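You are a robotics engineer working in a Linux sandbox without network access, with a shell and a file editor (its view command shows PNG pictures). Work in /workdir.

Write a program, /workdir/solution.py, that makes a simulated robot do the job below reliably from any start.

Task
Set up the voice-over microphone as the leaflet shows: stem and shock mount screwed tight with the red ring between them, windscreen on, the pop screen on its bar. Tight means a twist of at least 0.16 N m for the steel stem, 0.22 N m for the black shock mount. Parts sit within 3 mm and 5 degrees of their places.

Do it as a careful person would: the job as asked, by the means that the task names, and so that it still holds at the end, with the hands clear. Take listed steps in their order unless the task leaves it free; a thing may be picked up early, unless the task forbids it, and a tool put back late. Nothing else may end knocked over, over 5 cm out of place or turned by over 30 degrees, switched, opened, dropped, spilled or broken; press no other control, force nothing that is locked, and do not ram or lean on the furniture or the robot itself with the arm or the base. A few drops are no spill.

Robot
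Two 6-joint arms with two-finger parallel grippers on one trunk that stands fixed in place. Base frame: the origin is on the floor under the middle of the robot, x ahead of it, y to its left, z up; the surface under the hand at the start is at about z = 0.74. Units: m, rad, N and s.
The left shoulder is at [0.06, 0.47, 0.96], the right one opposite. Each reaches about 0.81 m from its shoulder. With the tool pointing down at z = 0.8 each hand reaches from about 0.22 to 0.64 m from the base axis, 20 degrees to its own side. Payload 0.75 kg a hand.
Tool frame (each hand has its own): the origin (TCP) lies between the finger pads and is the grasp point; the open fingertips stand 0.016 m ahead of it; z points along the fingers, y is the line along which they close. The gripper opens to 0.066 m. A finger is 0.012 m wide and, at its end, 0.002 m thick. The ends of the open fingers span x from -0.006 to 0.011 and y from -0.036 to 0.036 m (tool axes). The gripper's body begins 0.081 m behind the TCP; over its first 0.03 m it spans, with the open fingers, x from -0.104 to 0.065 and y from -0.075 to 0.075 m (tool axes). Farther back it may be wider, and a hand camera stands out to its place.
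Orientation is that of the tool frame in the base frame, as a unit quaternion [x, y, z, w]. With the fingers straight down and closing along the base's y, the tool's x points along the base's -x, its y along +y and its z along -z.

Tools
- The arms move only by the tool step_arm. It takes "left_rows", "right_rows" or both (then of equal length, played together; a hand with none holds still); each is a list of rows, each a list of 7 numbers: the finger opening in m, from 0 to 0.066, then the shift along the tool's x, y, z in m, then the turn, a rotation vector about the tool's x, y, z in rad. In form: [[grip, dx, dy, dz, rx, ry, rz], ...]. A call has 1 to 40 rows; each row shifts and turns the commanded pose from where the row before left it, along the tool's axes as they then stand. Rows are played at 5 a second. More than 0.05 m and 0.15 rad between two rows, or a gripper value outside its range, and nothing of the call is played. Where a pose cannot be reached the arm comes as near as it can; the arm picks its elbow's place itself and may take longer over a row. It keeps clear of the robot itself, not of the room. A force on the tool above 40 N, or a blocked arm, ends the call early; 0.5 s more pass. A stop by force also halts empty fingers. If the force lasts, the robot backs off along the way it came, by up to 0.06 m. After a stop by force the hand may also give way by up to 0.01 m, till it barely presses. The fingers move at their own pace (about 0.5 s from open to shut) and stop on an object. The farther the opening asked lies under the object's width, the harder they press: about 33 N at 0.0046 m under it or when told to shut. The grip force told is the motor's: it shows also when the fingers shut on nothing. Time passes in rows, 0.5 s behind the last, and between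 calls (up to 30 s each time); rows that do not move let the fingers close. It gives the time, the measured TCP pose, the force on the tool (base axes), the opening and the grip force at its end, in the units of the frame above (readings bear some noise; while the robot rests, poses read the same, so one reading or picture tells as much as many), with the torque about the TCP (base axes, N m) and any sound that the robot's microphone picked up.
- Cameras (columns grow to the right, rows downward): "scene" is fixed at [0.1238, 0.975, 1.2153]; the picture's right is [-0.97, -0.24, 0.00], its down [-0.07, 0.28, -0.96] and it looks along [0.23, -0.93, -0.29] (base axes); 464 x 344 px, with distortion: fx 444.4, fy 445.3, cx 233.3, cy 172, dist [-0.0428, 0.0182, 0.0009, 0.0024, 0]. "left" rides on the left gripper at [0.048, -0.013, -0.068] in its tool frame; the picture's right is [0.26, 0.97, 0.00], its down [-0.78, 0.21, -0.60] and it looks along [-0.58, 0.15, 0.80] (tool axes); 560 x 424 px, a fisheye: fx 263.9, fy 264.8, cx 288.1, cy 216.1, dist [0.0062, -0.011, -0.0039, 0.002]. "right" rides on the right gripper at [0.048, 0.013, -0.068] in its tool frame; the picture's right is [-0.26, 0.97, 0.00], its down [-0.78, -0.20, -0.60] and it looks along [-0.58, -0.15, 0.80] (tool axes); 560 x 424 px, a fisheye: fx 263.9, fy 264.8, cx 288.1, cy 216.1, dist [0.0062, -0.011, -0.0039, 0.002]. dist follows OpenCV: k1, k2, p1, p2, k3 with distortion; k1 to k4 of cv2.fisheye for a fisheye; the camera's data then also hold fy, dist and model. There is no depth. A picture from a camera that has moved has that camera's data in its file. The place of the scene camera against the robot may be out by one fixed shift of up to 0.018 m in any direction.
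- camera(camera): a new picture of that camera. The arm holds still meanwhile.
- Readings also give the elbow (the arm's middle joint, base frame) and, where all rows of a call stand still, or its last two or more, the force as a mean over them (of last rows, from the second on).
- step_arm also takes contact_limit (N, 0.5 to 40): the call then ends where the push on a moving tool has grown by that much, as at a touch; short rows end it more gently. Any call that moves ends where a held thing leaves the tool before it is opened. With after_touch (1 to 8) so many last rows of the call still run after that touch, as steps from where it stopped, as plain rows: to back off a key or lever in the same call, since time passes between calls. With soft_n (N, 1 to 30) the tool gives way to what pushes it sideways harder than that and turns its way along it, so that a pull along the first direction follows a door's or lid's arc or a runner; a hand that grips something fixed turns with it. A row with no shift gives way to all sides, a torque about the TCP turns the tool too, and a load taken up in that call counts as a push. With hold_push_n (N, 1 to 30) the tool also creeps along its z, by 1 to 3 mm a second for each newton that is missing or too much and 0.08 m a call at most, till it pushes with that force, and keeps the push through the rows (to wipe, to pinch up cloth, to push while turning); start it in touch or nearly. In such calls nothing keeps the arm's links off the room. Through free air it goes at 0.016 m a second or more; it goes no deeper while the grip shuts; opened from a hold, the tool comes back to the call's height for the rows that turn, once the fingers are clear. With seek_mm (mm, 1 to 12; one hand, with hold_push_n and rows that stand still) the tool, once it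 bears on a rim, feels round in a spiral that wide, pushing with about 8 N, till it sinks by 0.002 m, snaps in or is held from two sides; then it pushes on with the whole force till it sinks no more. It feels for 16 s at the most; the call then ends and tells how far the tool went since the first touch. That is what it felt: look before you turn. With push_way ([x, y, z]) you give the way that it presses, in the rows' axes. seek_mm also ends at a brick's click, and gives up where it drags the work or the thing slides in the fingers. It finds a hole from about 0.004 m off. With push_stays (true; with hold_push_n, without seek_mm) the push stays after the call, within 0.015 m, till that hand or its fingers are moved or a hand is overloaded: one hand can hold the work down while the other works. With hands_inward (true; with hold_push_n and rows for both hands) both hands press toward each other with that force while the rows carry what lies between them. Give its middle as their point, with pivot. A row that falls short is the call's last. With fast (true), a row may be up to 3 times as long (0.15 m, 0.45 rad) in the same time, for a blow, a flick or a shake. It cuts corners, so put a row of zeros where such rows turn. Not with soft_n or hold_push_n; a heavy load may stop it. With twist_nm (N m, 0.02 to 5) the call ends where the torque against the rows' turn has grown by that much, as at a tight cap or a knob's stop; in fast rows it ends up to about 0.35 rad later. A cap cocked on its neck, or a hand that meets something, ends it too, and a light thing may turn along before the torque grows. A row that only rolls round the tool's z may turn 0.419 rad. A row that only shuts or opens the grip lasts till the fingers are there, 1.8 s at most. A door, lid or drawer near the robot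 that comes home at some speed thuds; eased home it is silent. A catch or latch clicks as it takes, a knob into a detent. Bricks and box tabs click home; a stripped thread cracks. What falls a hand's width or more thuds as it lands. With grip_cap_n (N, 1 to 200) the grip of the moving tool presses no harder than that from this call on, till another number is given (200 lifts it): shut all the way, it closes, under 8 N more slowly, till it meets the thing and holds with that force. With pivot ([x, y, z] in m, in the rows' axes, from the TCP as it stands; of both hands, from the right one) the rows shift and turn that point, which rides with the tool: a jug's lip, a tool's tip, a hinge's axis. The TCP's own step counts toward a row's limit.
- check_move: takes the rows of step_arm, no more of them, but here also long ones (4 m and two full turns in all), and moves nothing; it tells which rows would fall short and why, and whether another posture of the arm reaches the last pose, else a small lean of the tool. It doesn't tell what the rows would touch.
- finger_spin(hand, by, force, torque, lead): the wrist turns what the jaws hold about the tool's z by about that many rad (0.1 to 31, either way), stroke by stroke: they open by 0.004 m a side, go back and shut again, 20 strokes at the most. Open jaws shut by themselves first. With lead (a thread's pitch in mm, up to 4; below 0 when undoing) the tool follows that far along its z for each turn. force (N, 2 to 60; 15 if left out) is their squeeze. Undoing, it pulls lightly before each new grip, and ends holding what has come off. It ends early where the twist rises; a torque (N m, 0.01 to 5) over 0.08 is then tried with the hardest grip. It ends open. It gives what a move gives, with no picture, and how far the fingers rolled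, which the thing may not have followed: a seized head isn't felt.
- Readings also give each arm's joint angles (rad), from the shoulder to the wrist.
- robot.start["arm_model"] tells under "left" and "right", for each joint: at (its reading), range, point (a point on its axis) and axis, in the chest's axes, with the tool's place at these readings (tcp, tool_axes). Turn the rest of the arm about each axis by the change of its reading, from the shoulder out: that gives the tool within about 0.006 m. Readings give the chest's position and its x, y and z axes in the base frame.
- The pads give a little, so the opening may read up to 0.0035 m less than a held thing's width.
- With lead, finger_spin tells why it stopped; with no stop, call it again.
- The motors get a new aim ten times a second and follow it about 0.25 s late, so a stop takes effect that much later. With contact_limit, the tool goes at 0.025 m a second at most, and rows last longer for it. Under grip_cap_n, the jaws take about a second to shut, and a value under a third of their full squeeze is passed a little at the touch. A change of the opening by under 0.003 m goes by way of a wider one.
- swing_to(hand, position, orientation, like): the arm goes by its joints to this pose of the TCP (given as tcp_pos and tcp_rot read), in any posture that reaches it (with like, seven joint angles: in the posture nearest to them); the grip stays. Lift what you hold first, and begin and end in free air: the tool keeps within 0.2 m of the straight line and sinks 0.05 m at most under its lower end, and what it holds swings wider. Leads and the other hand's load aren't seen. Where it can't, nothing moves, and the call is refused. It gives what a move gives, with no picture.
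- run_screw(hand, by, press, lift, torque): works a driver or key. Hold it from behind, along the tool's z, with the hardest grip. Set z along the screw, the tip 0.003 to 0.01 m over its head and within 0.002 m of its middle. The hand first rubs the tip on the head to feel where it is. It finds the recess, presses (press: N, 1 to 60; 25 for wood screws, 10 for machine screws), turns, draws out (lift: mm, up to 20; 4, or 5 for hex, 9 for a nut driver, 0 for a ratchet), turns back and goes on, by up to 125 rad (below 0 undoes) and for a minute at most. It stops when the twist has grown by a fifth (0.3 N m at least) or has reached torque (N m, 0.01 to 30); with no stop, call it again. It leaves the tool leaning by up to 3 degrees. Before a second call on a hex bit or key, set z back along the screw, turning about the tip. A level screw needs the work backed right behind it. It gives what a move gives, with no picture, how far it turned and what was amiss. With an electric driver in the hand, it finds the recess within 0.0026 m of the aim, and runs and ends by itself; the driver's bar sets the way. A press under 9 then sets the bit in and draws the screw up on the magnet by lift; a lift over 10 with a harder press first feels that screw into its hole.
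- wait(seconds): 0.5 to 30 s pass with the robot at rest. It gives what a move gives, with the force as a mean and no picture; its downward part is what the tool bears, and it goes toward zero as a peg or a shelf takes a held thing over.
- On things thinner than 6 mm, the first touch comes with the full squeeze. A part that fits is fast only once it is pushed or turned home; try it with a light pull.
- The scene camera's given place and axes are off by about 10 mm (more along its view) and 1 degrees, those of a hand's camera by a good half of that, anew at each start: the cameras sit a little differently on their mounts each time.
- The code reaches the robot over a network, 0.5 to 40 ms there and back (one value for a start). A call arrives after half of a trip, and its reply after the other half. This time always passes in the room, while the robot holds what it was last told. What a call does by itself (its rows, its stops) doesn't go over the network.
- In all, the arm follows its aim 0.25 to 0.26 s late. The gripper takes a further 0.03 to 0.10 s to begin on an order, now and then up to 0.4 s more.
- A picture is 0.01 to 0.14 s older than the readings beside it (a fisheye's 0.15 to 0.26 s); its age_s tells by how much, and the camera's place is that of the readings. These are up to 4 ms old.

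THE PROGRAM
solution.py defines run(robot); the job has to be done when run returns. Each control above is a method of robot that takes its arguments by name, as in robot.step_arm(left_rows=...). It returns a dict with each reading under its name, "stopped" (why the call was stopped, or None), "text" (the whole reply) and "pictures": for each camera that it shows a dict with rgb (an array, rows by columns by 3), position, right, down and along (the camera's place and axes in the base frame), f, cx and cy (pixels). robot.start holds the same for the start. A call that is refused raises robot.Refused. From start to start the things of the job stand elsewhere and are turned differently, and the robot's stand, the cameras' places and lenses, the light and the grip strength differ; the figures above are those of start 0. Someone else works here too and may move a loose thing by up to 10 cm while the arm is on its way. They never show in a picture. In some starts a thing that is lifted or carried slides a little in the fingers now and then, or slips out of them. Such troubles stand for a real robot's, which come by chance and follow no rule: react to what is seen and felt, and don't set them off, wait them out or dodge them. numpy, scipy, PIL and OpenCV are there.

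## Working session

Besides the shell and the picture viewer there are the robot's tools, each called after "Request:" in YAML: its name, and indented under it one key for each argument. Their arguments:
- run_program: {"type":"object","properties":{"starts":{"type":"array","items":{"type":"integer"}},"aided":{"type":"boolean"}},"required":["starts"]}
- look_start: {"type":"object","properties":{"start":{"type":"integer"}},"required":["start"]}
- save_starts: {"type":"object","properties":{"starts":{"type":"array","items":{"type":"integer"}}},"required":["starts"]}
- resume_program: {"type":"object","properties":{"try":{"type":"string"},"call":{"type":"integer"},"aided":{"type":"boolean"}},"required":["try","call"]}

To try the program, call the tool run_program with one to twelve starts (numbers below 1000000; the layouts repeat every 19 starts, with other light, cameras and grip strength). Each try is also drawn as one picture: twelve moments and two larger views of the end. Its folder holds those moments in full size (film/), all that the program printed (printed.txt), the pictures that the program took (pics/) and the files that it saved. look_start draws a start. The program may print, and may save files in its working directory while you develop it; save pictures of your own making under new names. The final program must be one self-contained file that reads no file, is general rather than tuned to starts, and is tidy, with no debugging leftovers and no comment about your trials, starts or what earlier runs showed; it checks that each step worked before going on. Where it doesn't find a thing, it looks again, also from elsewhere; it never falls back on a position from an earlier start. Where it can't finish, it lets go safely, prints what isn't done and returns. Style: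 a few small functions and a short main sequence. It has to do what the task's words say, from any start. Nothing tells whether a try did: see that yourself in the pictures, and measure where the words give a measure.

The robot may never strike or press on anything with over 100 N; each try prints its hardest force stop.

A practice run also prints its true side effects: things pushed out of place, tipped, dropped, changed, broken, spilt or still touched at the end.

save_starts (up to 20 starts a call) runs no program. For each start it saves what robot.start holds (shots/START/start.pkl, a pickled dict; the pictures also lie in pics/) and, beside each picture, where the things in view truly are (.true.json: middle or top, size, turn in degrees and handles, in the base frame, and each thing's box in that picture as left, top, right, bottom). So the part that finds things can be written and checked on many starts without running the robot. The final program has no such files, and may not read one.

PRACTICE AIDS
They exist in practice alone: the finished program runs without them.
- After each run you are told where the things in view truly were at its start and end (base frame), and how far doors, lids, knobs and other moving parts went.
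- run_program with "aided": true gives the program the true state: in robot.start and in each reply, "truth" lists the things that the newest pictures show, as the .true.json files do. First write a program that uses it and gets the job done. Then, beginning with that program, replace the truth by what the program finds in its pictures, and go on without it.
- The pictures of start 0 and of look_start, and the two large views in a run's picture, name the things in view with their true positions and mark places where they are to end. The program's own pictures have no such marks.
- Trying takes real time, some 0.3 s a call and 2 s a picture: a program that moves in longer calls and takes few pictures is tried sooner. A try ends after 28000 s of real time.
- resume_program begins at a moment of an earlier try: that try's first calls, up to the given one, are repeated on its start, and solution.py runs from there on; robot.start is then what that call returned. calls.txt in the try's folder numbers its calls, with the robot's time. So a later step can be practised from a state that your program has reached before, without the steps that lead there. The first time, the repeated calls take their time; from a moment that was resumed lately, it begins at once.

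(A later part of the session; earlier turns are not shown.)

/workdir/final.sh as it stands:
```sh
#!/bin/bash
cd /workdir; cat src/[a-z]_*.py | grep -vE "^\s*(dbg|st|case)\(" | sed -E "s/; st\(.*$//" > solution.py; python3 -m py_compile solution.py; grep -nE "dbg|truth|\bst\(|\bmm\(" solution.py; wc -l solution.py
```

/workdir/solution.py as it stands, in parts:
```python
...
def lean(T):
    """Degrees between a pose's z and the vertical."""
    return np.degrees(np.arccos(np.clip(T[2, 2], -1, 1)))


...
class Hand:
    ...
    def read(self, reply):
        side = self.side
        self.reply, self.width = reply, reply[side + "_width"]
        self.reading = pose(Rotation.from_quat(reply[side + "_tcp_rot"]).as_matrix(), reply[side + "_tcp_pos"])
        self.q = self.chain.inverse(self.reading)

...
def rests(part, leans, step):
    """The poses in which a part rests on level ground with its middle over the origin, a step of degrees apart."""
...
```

```bash
cd /workdir && grep -h "stem at\|stem shut\|stem lifted\|FAILED\|stem over\|stem fed" runs/036_start242/dbg.txt | head -24 | cut -c1-200; sed -n '/^def grasp(/,/^def travel/p' src/e_plan.py | sed -n '1,4p;29,95p'
```

```text
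[51 p14 96s] stem at [-70.63 110.63   0.15   0.     0.    34.69] F [-4.5, 5.5, 4.1] [0.19, 0.04, 0.17] w 0.0449 0.0 [([-70, 110], -90.0, 0, [0, 81])] 
[52 p14 97s] stem shut [-70.63 110.63   0.15   0.    -0.    34.69] F [-6.5, 7.0, 4.0] [-0.23, 0.06, -0.04] w 0.0243 29.8 [([-70, 110], -90.0, 0, [0, 81])] ('hold', [21.6, 0.2, 40.3, -58.0, -139.7, 16.
[53 p14 99s] stem lifted [-71.91 112.84  46.15   0.52   0.46  35.37] F [0.4, -0.1, -8.2] [-0.19, -0.14, -0.12] w 0.0243 30.2 [([-71, 112], -89.0, 0, [46, 127])] ('hold', [21.6, 0.2, 40.3, -58.0, -139.
[56 p14 104s] FAILED the stem has slipped out of the fingers
[90 p23 190s] stem at [ -5.   172.52  12.29  31.94  85.83 -31.94] F [-7.6, 4.0, 5.3] [-0.19, 0.11, -0.11] w 0.0448 0.1 [([26, 146], -131.0, 90, [-5, 30])] 
[91 p23 192s] stem shut [ -5.   172.52  12.29  31.94  85.83 -31.94] F [-7.9, 3.5, 4.5] [0.09, -0.05, 0.13] w 0.0239 30.6 [([26, 145], -131.0, 90, [-5, 30])] ('hold', [19.2, 0.3, -0.6, -6.6, -49.5, 13.
[113 p26 233s] stem at [-48.14  85.42  12.26   0.26  90.    -0.26] F [1.7, -0.1, 5.1] [0.11, 0.19, -0.06] w 0.0451 0.0 [([-7, 85], -90.0, 90, [-5, 30])] 
[114 p26 235s] stem shut [-48.14  85.42  12.26   0.26  90.    -0.26] F [0.3, 0.3, 6.2] [0.17, 0.12, -0.04] w 0.0234 30.0 [([-7, 85], -90.0, 90, [-5, 30])] ('hold', [38.5, 0.4, 11.5, -0.1, -90.1, 0.1])
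[134 p29 272s] stem at [ 32.54  90.89  12.19  69.27 -69.31 -69.31] F [-7.4, 6.4, 4.7] [0.04, 0.15, 0.01] w 0.045 0.1 [([-8, 91], 90.0, 90, [-5, 30])] 
[135 p29 274s] stem shut [ 32.54  90.89  12.19  69.27 -69.31 -69.31] F [-6.2, 5.2, 3.0] [-0.12, -0.21, -0.02] w 0.0242 29.8 [([-8, 89], 90.0, 90, [-5, 30])] ('hold', [33.1, -1.6, 26.0, -70.6, -92.4, 4
[136 p29 276s] stem lifted [ 31.42  92.04  57.98  68.91 -68.86 -69.71] F [0.7, -0.1, -8.9] [-0.11, -0.22, -0.02] w 0.0242 30.1 [([-9, 90], 89.0, 90, [40, 76])] ('hold', [33.1, -1.6, 26.0, -70.6, -92.4
[137 p29 284s] FAILED the stem has slipped out of the fingers
[171 p38 372s] stem at [ 38.98  17.37  32.01 -61.81  69.14  41.81] F [-13.3, 7.7, 3.1] [0.12, 0.14, -0.17] w 0.0449 0.0 [([54, 55], 159.0, 90, [18, 47])] 
[172 p38 373s] stem shut [ 38.98  17.37  32.01 -61.81  69.14  41.81] F [-16.9, 9.4, 3.0] [-0.04, -0.15, 0.14] w 0.024 29.9 [([55, 54], 158.0, 90, [18, 47])] ('hold', [49.5, 1.5, 35.2, -0.2, -119.8, 0.
[173 p38 376s] stem lifted [ 38.12  18.54  76.72 -61.13  69.16  42.22] F [2.5, -0.3, -8.4] [-0.1, -0.22, 0.15] w 0.024 29.9 [([54, 55], 158.0, 90, [63, 92])] ('hold', [49.5, 1.5, 35.2, -0.2, -119.8, 0
[179 p40 387s] stem over [29.   -4.03 69.89 -0.53 -0.79  0.04] F [7.4, -10.9, -7.1] [0.03, 0.06, 0.17] w 0.024 30.4 [([29, -4], 96.0, 2, [69, 151])] ('hold', [49.1, 0.3, 36.8, -0.2, -120.8, 0.4])
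[189 p42 396s] stem fed [29.79  0.01 24.47  0.1  -0.11  0.13] F [-8.5, 8.1, 9.9] [-0.06, 0.27, -0.1] w 0.024 30.6 [([30, 0], 97.0, 0, [24, 105])] ('hold', [49.7, 0.3, 36.1, -0.1, -120.3, 0.5])
[767 p105 1027s] FAILED the microphone has slipped out of the fingers
[791 p111 1067s] FAILED no hand can get at the microphone
[815 p117 1134s] FAILED no hand can get at the microphone
[839 p123 1193s] FAILED no hand can get at the microphone
[863 p129 1253s] FAILED no hand can get at the microphone
[887 p135 1312s] FAILED no hand can get at the microphone
def grasp(part, heading, tilt, higher):
    """The tool's pose in a part's frame."""
    return shift(z=part.height + higher) @ stance(heading, tilt) @ shift(z=part.deeper) @ inv(PAD)


def grasps(bench, part, place, styles):
    """The costs of the grasps that a part allows at a place, by hand, heading and style (tilt and extra height)."""
    part, headings = replace(part, place=place), range(-180, 180, 15 if part.round else 90)
    costs = {(hand, a, style): grasp_cost(bench, hand, part, grasp(part, a, *style)) + 100 * abs(style[1])
             for hand, a, style in itertools.product(bench.hands, headings, styles)}
    return {option: cost for option, cost in costs.items() if cost < 50}


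def transfer(part, takes, put):
    """The best way to move a part with one grasp: cost, hand, grasp, and the part's place turned to suit it."""
    ways = [(np.inf, None, None, part.place)]
    for place, take in takes:
        for hand, a, style in take:
            ways += [(take[hand, a, style] + put[hand, b, style] + abs(a - b) / 200 * (lean(place) < 20),
                      hand, grasp(part, b, *style), place @ turn("z", np.radians(a - b)))
                     for b in (range(-180, 180, 15) if part.round else [a]) if (hand, b, style) in put]
    return cheapest(ways)


def stopovers(bench, part):
    """The clear places on the board where a part can be stood or, if it has fallen over, be laid another way."""
    ways = [np.eye(4)] * part.round + list(rests(part, part.lying, 60))[1:] * bool(lean(part.place) > 20)
    places = [clearing @ T for clearing in CLEARINGS for T in ways]
    return [T for T in places if all(solid.distance(at(T, part.points)).min() > 0.01 for solid in bench.solids(part))]


def plan_move(bench, part):
    """The hand, the grasp and the end of a part's next move: its seat, or a stopover if that is easier."""
    places, styles = [part.place], list(itertools.product(TILTS, [0]))
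    if lean(part.place) > 20:
        flips = "xyz" if part.reversible else "" if part.round else "z"
        places += [part.place @ part.middle @ turn(axis, np.pi) @ inv(part.middle) for axis in flips]
        styles = list(itertools.product(range(0, 131, 10), np.array([0, 0.22, -0.22]) * part.top))
    takes, put = [(T, grasps(bench, part, T, styles)) for T in places], grasps(bench, part, part.seat, styles)
    options = [(*transfer(part, takes, put), part.seat)]
    for stop in stopovers(bench, part) if options[0][0] > 4 else ():
        there = grasps(bench, part, stop, styles)
        cost, *way = transfer(part, takes, there)
        options.append((cost + transfer(part, [(stop, there)], put)[0] + 0.5 + lean(stop) / 30, *way, stop))
    _, hand, grip, part.place, end = cheapest(options)
    if not hand:
        raise Failed(f"no hand can get at the {part.name}")
    dbg('plan', part.name, round(_, 2), hand.side, [round(180 - lean(grip)), round(np.degrees(np.arctan2(-grip[0, 1], grip[1, 1]))), round(180 - lean(part.place @ grip))], round(options[0][0], 1), mm(end)[:2])
    return hand, grip, end


def travel(bench, hand, goal):
```

```bash
cd /workdir && python - <<'EOF'
p='src/e_plan.py'; s=open(p).read()
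s=s.replace('''    ways = [np.eye(4)] * part.round + list(rests(part, part.lying, 60))[1:] * bool(lean(part.place) > 20)
''','''    ways = [np.eye(4)] if part.round else []
    if lean(part.place) > 20:
        ways += rests(part, part.lying, 60)
''')
open(p,'w').write(s)
EOF
./final.sh; diff keep/solution34.py solution.py; awk 'length>120' solution.py | wc -l; python -m pyflakes solution.py 2>&1 | head; cp -r src keep/src37; cp solution.py keep/solution37.py
```

```text
1227 solution.py
343c343
<     also how well, and `info` how firmly the pictures fix u.
---
>     also how well and how much of it shows, and `info` how firmly the pictures fix u.
382c382
<         self.merit = self.share + scores[best] / (len(J) + 10)
---
>         self.merit = (self.share * len(J) + scores[best]) / (len(J) + 30)
666c666
<             if not best or (fit.share > 0.6 and fit.merit > best.merit + 0.07):
---
>             if fit.share > 0.6 and (not best or fit.merit > best.merit + 0.05):
668c668
<         if best.share < 0.67:
---
>         if not best:
691c691,692
<     return np.max([np.where((abs(spots) < solid.hi[:2]).all(1), solid.hi[2], -1) for solid in FLOORS], axis=0)
---
>     return np.max([np.where(solid.distance(np.insert(spots, 2, solid.hi[2], axis=1)) < 1e-4, solid.hi[2], -1)
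>                    for solid in FLOORS + HOLDERS], axis=0)
709c710,711
<         spots = np.c_[spots, floor(spots)]
---
>         ends = [floor(spots + side * part.top * rest[:2, 2]) for side in (-0.4, 0.4)]
>         spots = np.c_[spots, np.maximum(floor(spots), np.mean(ends, axis=0))]
800c802
< def grasp(part, heading, tilt):
---
> def grasp(part, heading, tilt, higher):
802c804
<     return shift(z=part.height) @ stance(heading, tilt) @ shift(z=part.deeper) @ inv(PAD)
---
>     return shift(z=part.height + higher) @ stance(heading, tilt) @ shift(z=part.deeper) @ inv(PAD)
829,830c831,832
< def grasps(bench, part, place, tilts):
<     """The costs of the grasps that a part allows at a place, by hand, heading and tilt."""
---
> def grasps(bench, part, place, styles):
>     """The costs of the grasps that a part allows at a place, by hand, heading and style (tilt and extra height)."""
832,833c834,835
<     costs = {(hand, *angles): grasp_cost(bench, hand, part, grasp(part, *angles))
<              for hand, *angles in itertools.product(bench.hands, headings, tilts)}
---
>     costs = {(hand, a, style): grasp_cost(bench, hand, part, grasp(part, a, *style)) + 100 * abs(style[1])
>              for hand, a, style in itertools.product(bench.hands, headings, styles)}
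841,844c843,846
<         for hand, a, tilt in take:
<             ways += [(take[hand, a, tilt] + put[hand, b, tilt] + abs(a - b) / 200 * (lean(place) < 20),
<                       hand, grasp(part, b, tilt), place @ turn("z", np.radians(a - b)))
<                      for b in (range(-180, 180, 15) if part.round else [a]) if (hand, b, tilt) in put]
---
>         for hand, a, style in take:
>             ways += [(take[hand, a, style] + put[hand, b, style] + abs(a - b) / 200 * (lean(place) < 20),
>                       hand, grasp(part, b, *style), place @ turn("z", np.radians(a - b)))
>                      for b in (range(-180, 180, 15) if part.round else [a]) if (hand, b, style) in put]
849,851c851,856
<     """The clear places on the board where a part can be stood."""
<     return [T for T in CLEARINGS
<             if part.round and all(solid.distance(at(T, part.points)).min() > 0.01 for solid in bench.solids(part))]
---
>     """The clear places on the board where a part can be stood or, if it has fallen over, be laid another way."""
>     ways = [np.eye(4)] if part.round else []
>     if lean(part.place) > 20:
>         ways += rests(part, part.lying, 60)
>     places = [clearing @ T for clearing in CLEARINGS for T in ways]
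>     return [T for T in places if all(solid.distance(at(T, part.points)).min() > 0.01 for solid in bench.solids(part))]
856c861
<     places, tilts = [part.place], TILTS
---
>     places, styles = [part.place], list(itertools.product(TILTS, [0]))
860,861c865,866
<         tilts = range(0, 91, 10)
<     takes, put = [(T, grasps(bench, part, T, tilts)) for T in places], grasps(bench, part, part.seat, tilts)
---
>         styles = list(itertools.product(range(0, 131, 10), np.array([0, 0.22, -0.22]) * part.top))
>     takes, put = [(T, grasps(bench, part, T, styles)) for T in places], grasps(bench, part, part.seat, styles)
864c869
<         there = grasps(bench, part, stop, tilts)
---
>         there = grasps(bench, part, stop, styles)
866c871
<         options.append((cost + transfer(part, [(stop, there)], put)[0] + 0.5, *way, stop))
---
>         options.append((cost + transfer(part, [(stop, there)], put)[0] + 0.5 + lean(stop) / 30, *way, stop))
0
python3.13: No module named pyflakes
```

Request:
run_program:
  starts: [412,413,414,415,416,417,418,419,420,421,422,423]

```text
start 412: the program ran to its end; ended at 1208 s after 1063 calls; force stops 0; side effects: none; picture: runs/037_start412/film.png
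truly, at the start (base frame, m): red damper ring middle [0.295, 0.16, 0.755], turned -90.0 degrees; silver microphone middle [0.425, -0.145, 0.814], turned -90.0 degrees; blue windscreen middle [0.415, -0.225, 0.778], turned -90.0 degrees; flat steel bar middle [0.295, -0.14, 0.824], turned -90.0 degrees; round pop screen middle [0.305, -0.215, 0.806], turned -90.0 degrees; steel stem middle [0.295, 0.08, 0.789], turned -90.0 degrees; black shock mount middle [0.403, 0.139, 0.77], turned -108.0 degrees; microphone foot middle [0.365, -0.03, 0.764], turned -90.0 degrees; microphone parts board middle [0.365, -0.03, 0.755], turned -90.0 degrees; microphone leaflet middle [0.657, -0.088, 0.873], turned -97.0 degrees
truly, at the end (base frame, m): red damper ring middle [0.4, -0.029, 0.835], turned -37.0 degrees; silver microphone middle [0.4, -0.029, 0.926], turned -90.0 degrees; blue windscreen middle [0.4, -0.03, 0.984], turned -105.0 degrees; flat steel bar middle [0.327, -0.028, 0.83], turned -91.0 degrees; round pop screen middle [0.327, -0.028, 0.944], turned -91.0 degrees; steel stem middle [0.399, -0.03, 0.81], turned 74.0 degrees; black shock mount middle [0.399, -0.03, 0.862], turned 54.0 degrees; white dust filter middle [0.625, 0.535, 0.802], turned -90.0 degrees
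The stem is fitted.
The ring is fitted.
The shock mount is fitted.
The microphone is fitted.
The windscreen is fitted.
Trouble: the bar is not seen on its seat.
The bar is fitted.
The pop screen is fitted.
The microphone is set up.

start 413: the program ran to its end; ended at 976 s after 797 calls; force stops 0; side effects: none; picture: runs/037_start413/film.png
truly, at the start (base frame, m): red damper ring middle [0.445, 0.21, 0.755], turned -90.0 degrees; silver microphone middle [0.575, -0.095, 0.814], turned -90.0 degrees; blue windscreen middle [0.576, -0.177, 0.778], turned -63.0 degrees; flat steel bar middle [0.445, -0.09, 0.824], turned -90.0 degrees; round pop screen middle [0.455, -0.165, 0.806], turned -90.0 degrees; steel stem middle [0.445, 0.13, 0.789], turned -90.0 degrees; black shock mount middle [0.568, 0.186, 0.77], turned -23.0 degrees; microphone foot middle [0.515, 0.02, 0.764], turned -90.0 degrees; microphone parts board middle [0.515, 0.02, 0.755], turned -90.0 degrees
truly, at the end (base frame, m): red damper ring middle [0.545, 0.026, 0.835], turned -46.0 degrees; silver microphone middle [0.544, 0.025, 0.926], turned -104.0 degrees; blue windscreen middle [0.545, 0.025, 0.984], turned -85.0 degrees; flat steel bar middle [0.472, 0.023, 0.83], turned -89.0 degrees; round pop screen middle [0.475, 0.024, 0.944], turned -89.0 degrees; steel stem middle [0.545, 0.025, 0.81], turned 123.0 degrees; black shock mount middle [0.545, 0.025, 0.862], turned 169.0 degrees; black thumb nut middle [0.595, 0.535, 0.757], turned -90.0 degrees
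The stem is fitted.
The ring is fitted.
The shock mount is fitted.
The microphone is fitted.
The windscreen is fitted.
The bar is fitted.
The pop screen is fitted.
The microphone is set up.

start 414: the program ran to its end; ended at 912 s after 732 calls; force stops 0; side effects: none; picture: runs/037_start414/film.png
truly, at the start (base frame, m): red damper ring middle [0.295, 0.21, 0.755], turned -90.0 degrees; silver microphone middle [0.425, -0.095, 0.814], turned -90.0 degrees; blue windscreen middle [0.418, -0.166, 0.778], turned -117.0 degrees; flat steel bar middle [0.295, -0.09, 0.824], turned -90.0 degrees; round pop screen middle [0.305, -0.165, 0.806], turned -90.0 degrees; steel stem middle [0.296, 0.146, 0.789], turned 22.0 degrees; black shock mount middle [0.41, 0.17, 0.77], turned -90.0 degrees; microphone foot middle [0.365, 0.02, 0.764], turned -90.0 degrees; microphone parts board middle [0.365, 0.02, 0.755], turned -90.0 degrees; microphone leaflet middle [0.639, -0.03, 0.873], turned -87.0 degrees
truly, at the end (base frame, m): red damper ring middle [0.396, 0.02, 0.835], turned -88.0 degrees; silver microphone middle [0.397, 0.02, 0.926], turned -89.0 degrees; blue windscreen middle [0.398, 0.02, 0.984], turned -148.0 degrees; flat steel bar middle [0.325, 0.02, 0.83], turned -90.0 degrees; round pop screen middle [0.325, 0.02, 0.944], turned -90.0 degrees; steel stem middle [0.397, 0.02, 0.81], turned -173.0 degrees; black shock mount middle [0.397, 0.02, 0.862], turned 74.0 degrees; black thumb nut middle [0.565, 0.535, 0.757], turned -90.0 degrees; white dust filter middle [0.625, 0.585, 0.802], turned -90.0 degrees; black thumb nut middle [0.625, 0.535, 0.757], turned -90.0 degrees
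The stem is fitted.
The ring is fitted.
The shock mount is fitted.
The microphone is fitted.
The windscreen is fitted.
The bar is fitted.
The pop screen is fitted.
The microphone is set up.

start 415: the program ran to its end; ended at 1049 s after 915 calls; force stops 0; side effects: none; picture: runs/037_start415/film.png
truly, at the start (base frame, m): red damper ring middle [0.395, 0.16, 0.755], turned -90.0 degrees; silver microphone middle [0.525, -0.145, 0.814], turned -90.0 degrees; blue windscreen middle [0.513, -0.206, 0.778], turned 170.0 degrees; flat steel bar middle [0.395, -0.14, 0.824], turned -90.0 degrees; round pop screen middle [0.405, -0.215, 0.806], turned -90.0 degrees; steel stem middle [0.395, 0.08, 0.789], turned -90.0 degrees; black shock mount middle [0.51, 0.12, 0.77], turned -90.0 degrees; microphone foot middle [0.465, -0.03, 0.764], turned -90.0 degrees; microphone parts board middle [0.465, -0.03, 0.755], turned -90.0 degrees; microphone leaflet middle [0.716, -0.073, 0.873], turned -87.0 degrees
truly, at the end (base frame, m): red damper ring middle [0.495, -0.033, 0.835], turned -61.0 degrees; silver microphone middle [0.495, -0.032, 0.926], turned -91.0 degrees; blue windscreen middle [0.496, -0.032, 0.984], turned 124.0 degrees; flat steel bar middle [0.423, -0.031, 0.83], turned -92.0 degrees; round pop screen middle [0.423, -0.031, 0.944], turned -92.0 degrees; steel stem middle [0.495, -0.033, 0.81], turned 88.0 degrees; black shock mount middle [0.495, -0.033, 0.862], turned 86.0 degrees; silver sleeve middle [0.545, 0.545, 0.792], turned -90.0 degrees; black thumb nut middle [0.545, 0.485, 0.757], turned -90.0 degrees; silver sleeve middle [0.545, 0.6, 0.792], turned -90.0 degrees; silver sleeve middle [0.61, 0.545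, 0.792], turned -90.0 degrees; silver sleeve middle [0.61, 0.6, 0.792], turned -90.0 degrees; black thumb nut middle [0.665, 0.485, 0.757], turned -90.0 degrees
The stem is fitted.
The ring is fitted.
The shock mount is fitted.
The microphone is fitted.
The windscreen is fitted.
The bar is fitted.
The pop screen is fitted.
The microphone is set up.

start 416: the program ran to its end; ended at 968 s after 807 calls; force stops 0; side effects: none; picture: runs/037_start416/film.png
truly, at the start (base frame, m): red damper ring middle [0.395, 0.16, 0.755], turned -90.0 degrees; silver microphone middle [0.525, -0.145, 0.814], turned -90.0 degrees; blue windscreen middle [0.497, -0.236, 0.778], turned 45.0 degrees; flat steel bar middle [0.395, -0.14, 0.824], turned -90.0 degrees; round pop screen middle [0.405, -0.215, 0.806], turned -90.0 degrees; steel stem middle [0.408, 0.07, 0.789], turned -148.0 degrees; black shock mount middle [0.51, 0.12, 0.77], turned -90.0 degrees; microphone foot middle [0.465, -0.03, 0.764], turned -90.0 degrees; microphone parts board middle [0.465, -0.03, 0.755], turned -90.0 degrees
truly, at the end (base frame, m): red damper ring middle [0.495, -0.031, 0.835], turned -60.0 degrees; silver microphone middle [0.496, -0.03, 0.926], turned -106.0 degrees; blue windscreen middle [0.496, -0.03, 0.984], turned -2.0 degrees; flat steel bar middle [0.423, -0.03, 0.83], turned -91.0 degrees; round pop screen middle [0.424, -0.03, 0.944], turned -91.0 degrees; steel stem middle [0.496, -0.031, 0.81], turned 30.0 degrees; black shock mount middle [0.496, -0.031, 0.862], turned 85.0 degrees; silver sleeve middle [0.545, 0.545, 0.792], turned -90.0 degrees; black thumb nut middle [0.545, 0.485, 0.757], turned -90.0 degrees; silver sleeve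 middle [0.61, 0.545, 0.792], turned -90.0 degrees; black thumb nut middle [0.605, 0.485, 0.757], turned -90.0 degrees; silver sleeve middle [0.61, 0.6, 0.792], turned -90.0 degrees
The stem is fitted.
The ring is fitted.
The shock mount is fitted.
The microphone is fitted.
The windscreen is fitted.
The bar is fitted.
The pop screen is fitted.
The microphone is set up.

start 417: the program ran to its end; ended at 1088 s after 897 calls; force stops 0; side effects: none; picture: runs/037_start417/film.png
truly, at the start (base frame, m): red damper ring middle [0.457, 0.129, 0.755], turned -79.0 degrees; silver microphone middle [0.575, -0.145, 0.814], turned -90.0 degrees; blue windscreen middle [0.565, -0.225, 0.778], turned -90.0 degrees; flat steel bar middle [0.445, -0.14, 0.824], turned -90.0 degrees; round pop screen middle [0.455, -0.215, 0.806], turned -90.0 degrees; steel stem middle [0.445, 0.08, 0.789], turned -90.0 degrees; black shock mount middle [0.56, 0.12, 0.77], turned -90.0 degrees; microphone foot middle [0.515, -0.03, 0.764], turned -90.0 degrees; microphone parts board middle [0.515, -0.03, 0.755], turned -90.0 degrees
truly, at the end (base frame, m): red damper ring middle [0.544, -0.031, 0.835], turned -50.0 degrees; silver microphone middle [0.545, -0.031, 0.926], turned -106.0 degrees; blue windscreen middle [0.545, -0.03, 0.984], turned -121.0 degrees; flat steel bar middle [0.472, -0.03, 0.83], turned -91.0 degrees; round pop screen middle [0.472, -0.03, 0.944], turned -91.0 degrees; steel stem middle [0.545, -0.031, 0.81], turned 89.0 degrees; black shock mount middle [0.545, -0.031, 0.862], turned 84.0 degrees; silver sleeve middle [0.595, 0.545, 0.792], turned -90.0 degrees; black thumb nut middle [0.595, 0.485, 0.757], turned -90.0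 degrees; silver sleeve middle [0.595, 0.6, 0.792], turned -90.0 degrees; silver sleeve middle [0.66, 0.545, 0.792], turned -90.0 degrees; black thumb nut middle [0.655, 0.485, 0.757], turned -90.0 degrees; silver sleeve middle [0.66, 0.6, 0.792], turned -90.0 degrees
The stem is fitted.
The ring is fitted.
The shock mount is fitted.
The microphone is fitted.
The windscreen is fitted.
The bar is fitted.
Trouble: the pop screen is not seen on its seat.
The pop screen is fitted.
The microphone is set up.

start 418: the program ran to its end; ended at 940 s after 781 calls; force stops 0; side effects: none; picture: runs/037_start418/film.png
truly, at the start (base frame, m): red damper ring middle [0.41, 0.129, 0.755], turned 51.0 degrees; silver microphone middle [0.525, -0.195, 0.814], turned -90.0 degrees; blue windscreen middle [0.515, -0.275, 0.778], turned -90.0 degrees; flat steel bar middle [0.395, -0.19, 0.824], turned -90.0 degrees; round pop screen middle [0.405, -0.265, 0.806], turned -90.0 degrees; steel stem middle [0.395, 0.03, 0.789], turned -90.0 degrees; black shock mount middle [0.51, 0.07, 0.77], turned -90.0 degrees; microphone foot middle [0.465, -0.08, 0.764], turned -90.0 degrees; microphone parts board middle [0.465, -0.08, 0.755], turned -90.0 degrees
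truly, at the end (base frame, m): red damper ring middle [0.496, -0.084, 0.835], turned 20.0 degrees; silver microphone middle [0.495, -0.084, 0.926], turned -76.0 degrees; blue windscreen middle [0.496, -0.084, 0.984], turned -121.0 degrees; flat steel bar middle [0.423, -0.082, 0.83], turned -92.0 degrees; round pop screen middle [0.423, -0.082, 0.944], turned -92.0 degrees; steel stem middle [0.495, -0.084, 0.81], turned 88.0 degrees; black shock mount middle [0.495, -0.084, 0.862], turned 86.0 degrees; silver sleeve middle [0.545, 0.495, 0.792], turned -90.0 degrees; silver sleeve middle [0.545, 0.55, 0.792], turned -90.0 degrees; black thumb nut middle [0.545, 0.435, 0.757], turned -90.0 degrees; silver sleeve middle [0.61, 0.495, 0.792], turned -90.0 degrees; silver sleeve middle [0.61, 0.55, 0.792], turned -90.0 degrees
The stem is fitted.
The ring is fitted.
The shock mount is fitted.
The microphone is fitted.
The windscreen is fitted.
The bar is fitted.
The pop screen is fitted.
The microphone is set up.

start 419: the program ran to its end; ended at 1048 s after 775 calls; force stops 0; side effects: none; picture: runs/037_start419/film.png
truly, at the start (base frame, m): red damper ring middle [0.282, 0.179, 0.755], turned 94.0 degrees; silver microphone middle [0.425, -0.095, 0.814], turned -90.0 degrees; blue windscreen middle [0.415, -0.175, 0.778], turned -90.0 degrees; flat steel bar middle [0.295, -0.09, 0.824], turned -90.0 degrees; round pop screen middle [0.305, -0.165, 0.806], turned -90.0 degrees; steel stem middle [0.295, 0.13, 0.789], turned -90.0 degrees; black shock mount middle [0.41, 0.17, 0.77], turned -90.0 degrees; microphone foot middle [0.365, 0.02, 0.764], turned -90.0 degrees; microphone parts board middle [0.365, 0.02, 0.755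], turned -90.0 degrees; microphone leaflet middle [0.605, -0.043, 0.873], turned -89.0 degrees; black thumb nut middle [0.445, 0.535, 0.757], turned -90.0 degrees; black thumb nut middle [0.505, 0.535, 0.757], turned -90.0 degrees
truly, at the end (base frame, m): red damper ring middle [0.401, 0.025, 0.835], turned 95.0 degrees; silver microphone middle [0.401, 0.025, 0.926], turned -72.0 degrees; blue windscreen middle [0.416, -0.176, 0.778], turned -90.0 degrees; flat steel bar middle [0.296, -0.091, 0.824], turned -90.0 degrees; round pop screen middle [0.306, -0.166, 0.806], turned -90.0 degrees; steel stem middle [0.401, 0.024, 0.81], turned 94.0 degrees; black shock mount middle [0.401, 0.024, 0.862], turned 57.0 degrees; silver sleeve middle [0.445, 0.595, 0.792], turned -90.0 degrees; black thumb nut middle [0.445, 0.535, 0.757], turned -90.0 degrees; silver sleeve middle [0.51, 0.595, 0.792], turned -90.0 degrees; silver sleeve middle [0.445, 0.65, 0.792], turned -90.0 degrees; black thumb nut middle [0.505, 0.535, 0.757], turned -90.0 degrees; silver sleeve middle [0.51, 0.65, 0.792], turned -90.0 degrees; black thumb nut middle [0.565, 0.535, 0.757], turned -90.0 degrees; white dust filter middle [0.625, 0.585, 0.802], turned -90.0 degrees; black fan cassette middle [0.625, 0.645, 0.798], turned -90.0 degrees
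The stem is fitted.
The ring is fitted.
The shock mount is fitted.
The microphone is fitted.
Trouble: the windscreen is no longer where it was.
Trouble: the windscreen is no longer where it was.
Trouble: the windscreen is no longer where it was.
Trouble: the windscreen is no longer where it was.
Trouble: the windscreen is no longer where it was.
Trouble: the windscreen is no longer where it was.
Giving up: the windscreen could not be fitted.
Not done: windscreen, bar, pop screen.

start 420: the program ran to its end; ended at 1291 s after 1113 calls; force stops 0; side effects: none; picture: runs/037_start420/film.png
truly, at the start (base frame, m): red damper ring middle [0.295, 0.16, 0.755], turned -90.0 degrees; silver microphone middle [0.425, -0.145, 0.814], turned -90.0 degrees; blue windscreen middle [0.415, -0.225, 0.778], turned -90.0 degrees; flat steel bar middle [0.295, -0.14, 0.824], turned -90.0 degrees; round pop screen middle [0.305, -0.215, 0.806], turned -90.0 degrees; steel stem middle [0.295, 0.08, 0.789], turned -90.0 degrees; black shock mount middle [0.41, 0.12, 0.77], turned -90.0 degrees; microphone foot middle [0.365, -0.03, 0.764], turned -90.0 degrees; microphone parts board middle [0.365, -0.03, 0.755], turned -90.0 degrees; microphone leaflet middle [0.649, -0.093, 0.873], turned -92.0 degrees; black thumb nut middle [0.445, 0.485, 0.757], turned -90.0 degrees; black thumb nut middle [0.505, 0.485, 0.757], turned -90.0 degrees; black thumb nut middle [0.565, 0.485, 0.757], turned -90.0 degrees; silver sleeve middle [0.445, 0.545, 0.792], turned -90.0 degrees
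truly, at the end (base frame, m): red damper ring middle [0.396, -0.026, 0.835], turned -75.0 degrees; silver microphone middle [0.396, -0.025, 0.926], turned -96.0 degrees; blue windscreen middle [0.395, -0.025, 0.984], turned -104.0 degrees; flat steel bar middle [0.324, -0.018, 0.83], turned -96.0 degrees; round pop screen middle [0.324, -0.018, 0.944], turned -96.0 degrees; steel stem middle [0.396, -0.025, 0.81], turned 84.0 degrees; black shock mount middle [0.396, -0.025, 0.862], turned 48.0 degrees; silver sleeve middle [0.445, 0.545, 0.792], turned -90.0 degrees; black thumb nut middle [0.445, 0.485, 0.757], turned -90.0 degrees; silver sleeve middle [0.445, 0.6, 0.792], turned -90.0 degrees; silver sleeve middle [0.51, 0.545, 0.792], turned -90.0 degrees; black thumb nut middle [0.505, 0.485, 0.757], turned -90.0 degrees; silver sleeve middle [0.51, 0.6, 0.792], turned -90.0 degrees; black thumb nut middle [0.565, 0.485, 0.757], turned -90.0 degrees; white dust filter middle [0.625, 0.535, 0.802], turned -90.0 degrees; black fan cassette middle [0.625, 0.595, 0.798], turned -90.0 degrees
The stem is fitted.
Trouble: the ring is no longer where it was.
The ring is fitted.
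Trouble: the shock mount is not seen on its seat.
The shock mount is fitted.
The microphone is fitted.
The windscreen is fitted.
The bar is fitted.
The pop screen is fitted.
The microphone is set up.

start 421: the program ran to its end; ended at 1359 s after 964 calls; force stops 0; side effects: mic screen on the floor; picture: runs/037_start421/film.png
truly, at the start (base frame, m): red damper ring middle [0.34, 0.139, 0.755], turned 19.0 degrees; silver microphone middle [0.475, -0.145, 0.814], turned -90.0 degrees; blue windscreen middle [0.465, -0.225, 0.778], turned -90.0 degrees; flat steel bar middle [0.345, -0.14, 0.824], turned -90.0 degrees; round pop screen middle [0.355, -0.215, 0.806], turned -90.0 degrees; steel stem middle [0.345, 0.08, 0.789], turned -90.0 degrees; black shock mount middle [0.471, 0.108, 0.77], turned 6.0 degrees; microphone foot middle [0.415, -0.03, 0.764], turned -90.0 degrees; microphone parts board middle [0.415, -0.03, 0.755], turned -90.0 degrees; microphone leaflet middle [0.657, -0.077, 0.873], turned -90.0 degrees
truly, at the end (base frame, m): red damper ring middle [0.445, -0.032, 0.835], turned 46.0 degrees; silver microphone middle [0.445, -0.031, 0.926], turned -91.0 degrees; blue windscreen middle [0.445, -0.031, 0.984], turned -130.0 degrees; flat steel bar middle [0.373, -0.031, 0.83], turned -91.0 degrees; round pop screen middle [0.367, -0.408, 0.007], turned -87.0 degrees; steel stem middle [0.445, -0.031, 0.81], turned 74.0 degrees; black shock mount middle [0.445, -0.031, 0.862], turned 175.0 degrees; silver sleeve middle [0.495, 0.545, 0.792], turned -90.0 degrees; black thumb nut middle [0.495, 0.485, 0.757], turned -90.0 degrees; silver sleeve middle [0.56, 0.545, 0.792], turned -90.0 degrees; black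 thumb nut middle [0.555, 0.485, 0.757], turned -90.0 degrees; silver sleeve middle [0.56, 0.6, 0.792], turned -90.0 degrees
The stem is fitted.
Trouble: the ring is no longer where it was.
The ring is fitted.
The shock mount is fitted.
The microphone is fitted.
The windscreen is fitted.
The bar is fitted.
Trouble: the pop screen has slipped out of the fingers.
Trouble: the pop screen is not found.
Trouble: the pop screen is not found.
Trouble: the pop screen is not found.
Trouble: the pop screen is not found.
Trouble: the pop screen is not found.
Giving up: the pop screen could not be fitted.
Not done: pop screen.

start 422: the program ran to its end; ended at 1093 s after 886 calls; force stops 0; side effects: none; picture: runs/037_start422/film.png
truly, at the start (base frame, m): red damper ring middle [0.445, 0.21, 0.755], turned -90.0 degrees; silver microphone middle [0.575, -0.095, 0.814], turned -90.0 degrees; blue windscreen middle [0.576, -0.168, 0.778], turned 74.0 degrees; flat steel bar middle [0.445, -0.09, 0.824], turned -90.0 degrees; round pop screen middle [0.455, -0.165, 0.806], turned -90.0 degrees; steel stem middle [0.445, 0.13, 0.789], turned -90.0 degrees; black shock mount middle [0.56, 0.17, 0.77], turned -90.0 degrees; microphone foot middle [0.515, 0.02, 0.764], turned -90.0 degrees; microphone parts board middle [0.515, 0.02, 0.755], turned -90.0 degrees
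truly, at the end (base frame, m): red damper ring middle [0.547, 0.025, 0.835], turned -137.0 degrees; silver microphone middle [0.546, 0.025, 0.926], turned -107.0 degrees; blue windscreen middle [0.547, 0.026, 0.984], turned 46.0 degrees; flat steel bar middle [0.474, 0.023, 0.83], turned -89.0 degrees; round pop screen middle [0.474, 0.023, 0.944], turned -89.0 degrees; steel stem middle [0.546, 0.025, 0.81], turned 122.0 degrees; black shock mount middle [0.546, 0.025, 0.862], turned 97.0 degrees; silver sleeve middle [0.595, 0.595, 0.792], turned -90.0 degrees; black thumb nut middle [0.595, 0.535, 0.757], turned -90.0 degrees; silver sleeve middle [0.595, 0.65, 0.792], turned -90.0 degrees; silver sleeve middle [0.66, 0.595, 0.792], turned -90.0 degrees
The stem is fitted.
Trouble: the ring is no longer where it was.
The ring is fitted.
The shock mount is fitted.
The microphone is fitted.
The windscreen is fitted.
The bar is fitted.
The pop screen is fitted.
The microphone is set up.

start 423: the program ran to its end; ended at 1025 s after 826 calls; force stops 0; side effects: none; picture: runs/037_start423/film.png
truly, at the start (base frame, m): red damper ring middle [0.412, 0.219, 0.755], turned -108.0 degrees; silver microphone middle [0.525, -0.095, 0.814], turned -90.0 degrees; blue windscreen middle [0.534, -0.172, 0.778], turned 38.0 degrees; flat steel bar middle [0.395, -0.09, 0.824], turned -90.0 degrees; round pop screen middle [0.405, -0.165, 0.806], turned -90.0 degrees; steel stem middle [0.395, 0.13, 0.789], turned -90.0 degrees; black shock mount middle [0.51, 0.17, 0.77], turned -90.0 degrees; microphone foot middle [0.465, 0.02, 0.764], turned -90.0 degrees; microphone parts board middle [0.465, 0.02, 0.755], turned -90.0 degrees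; microphone leaflet middle [0.751, -0.035, 0.873], turned -90.0 degrees
truly, at the end (base frame, m): red damper ring middle [0.497, 0.021, 0.835], turned -77.0 degrees; silver microphone middle [0.496, 0.022, 0.926], turned -122.0 degrees; blue windscreen middle [0.497, 0.023, 0.984], turned 38.0 degrees; flat steel bar middle [0.424, 0.021, 0.83], turned -90.0 degrees; round pop screen middle [0.424, 0.021, 0.944], turned -90.0 degrees; steel stem middle [0.496, 0.021, 0.81], turned 90.0 degrees; black shock mount middle [0.496, 0.021, 0.862], turned 83.0 degrees; silver sleeve middle [0.61, 0.595, 0.792], turned -90.0 degrees; black thumb nut middle [0.605, 0.535, 0.757], turned -90.0 degrees
The stem is fitted.
The ring is fitted.
The shock mount is fitted.
The microphone is fitted.
The windscreen is fitted.
The bar is fitted.
The pop screen is fitted.
The microphone is set up.
```

```bash
cd /workdir; ls; ls runs | tail -15; wc -l src/*.py
```

```text
__pycache__
dev
final.sh
keep
mk.sh
pics
runs
shots
solution.py
src
start0
036_start245
036_start246
036_start247
037_start412
037_start413
037_start414
037_start415
037_start416
037_start417
037_start418
037_start419
037_start420
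037_start421
037_start422
037_start423
  246 src/a_geom.py
  155 src/b_vision.py
  205 src/c_arm.py
  149 src/d_bench.py
  149 src/e_plan.py
  302 src/f_skills.py
   38 src/z_main.py
 1244 total
```

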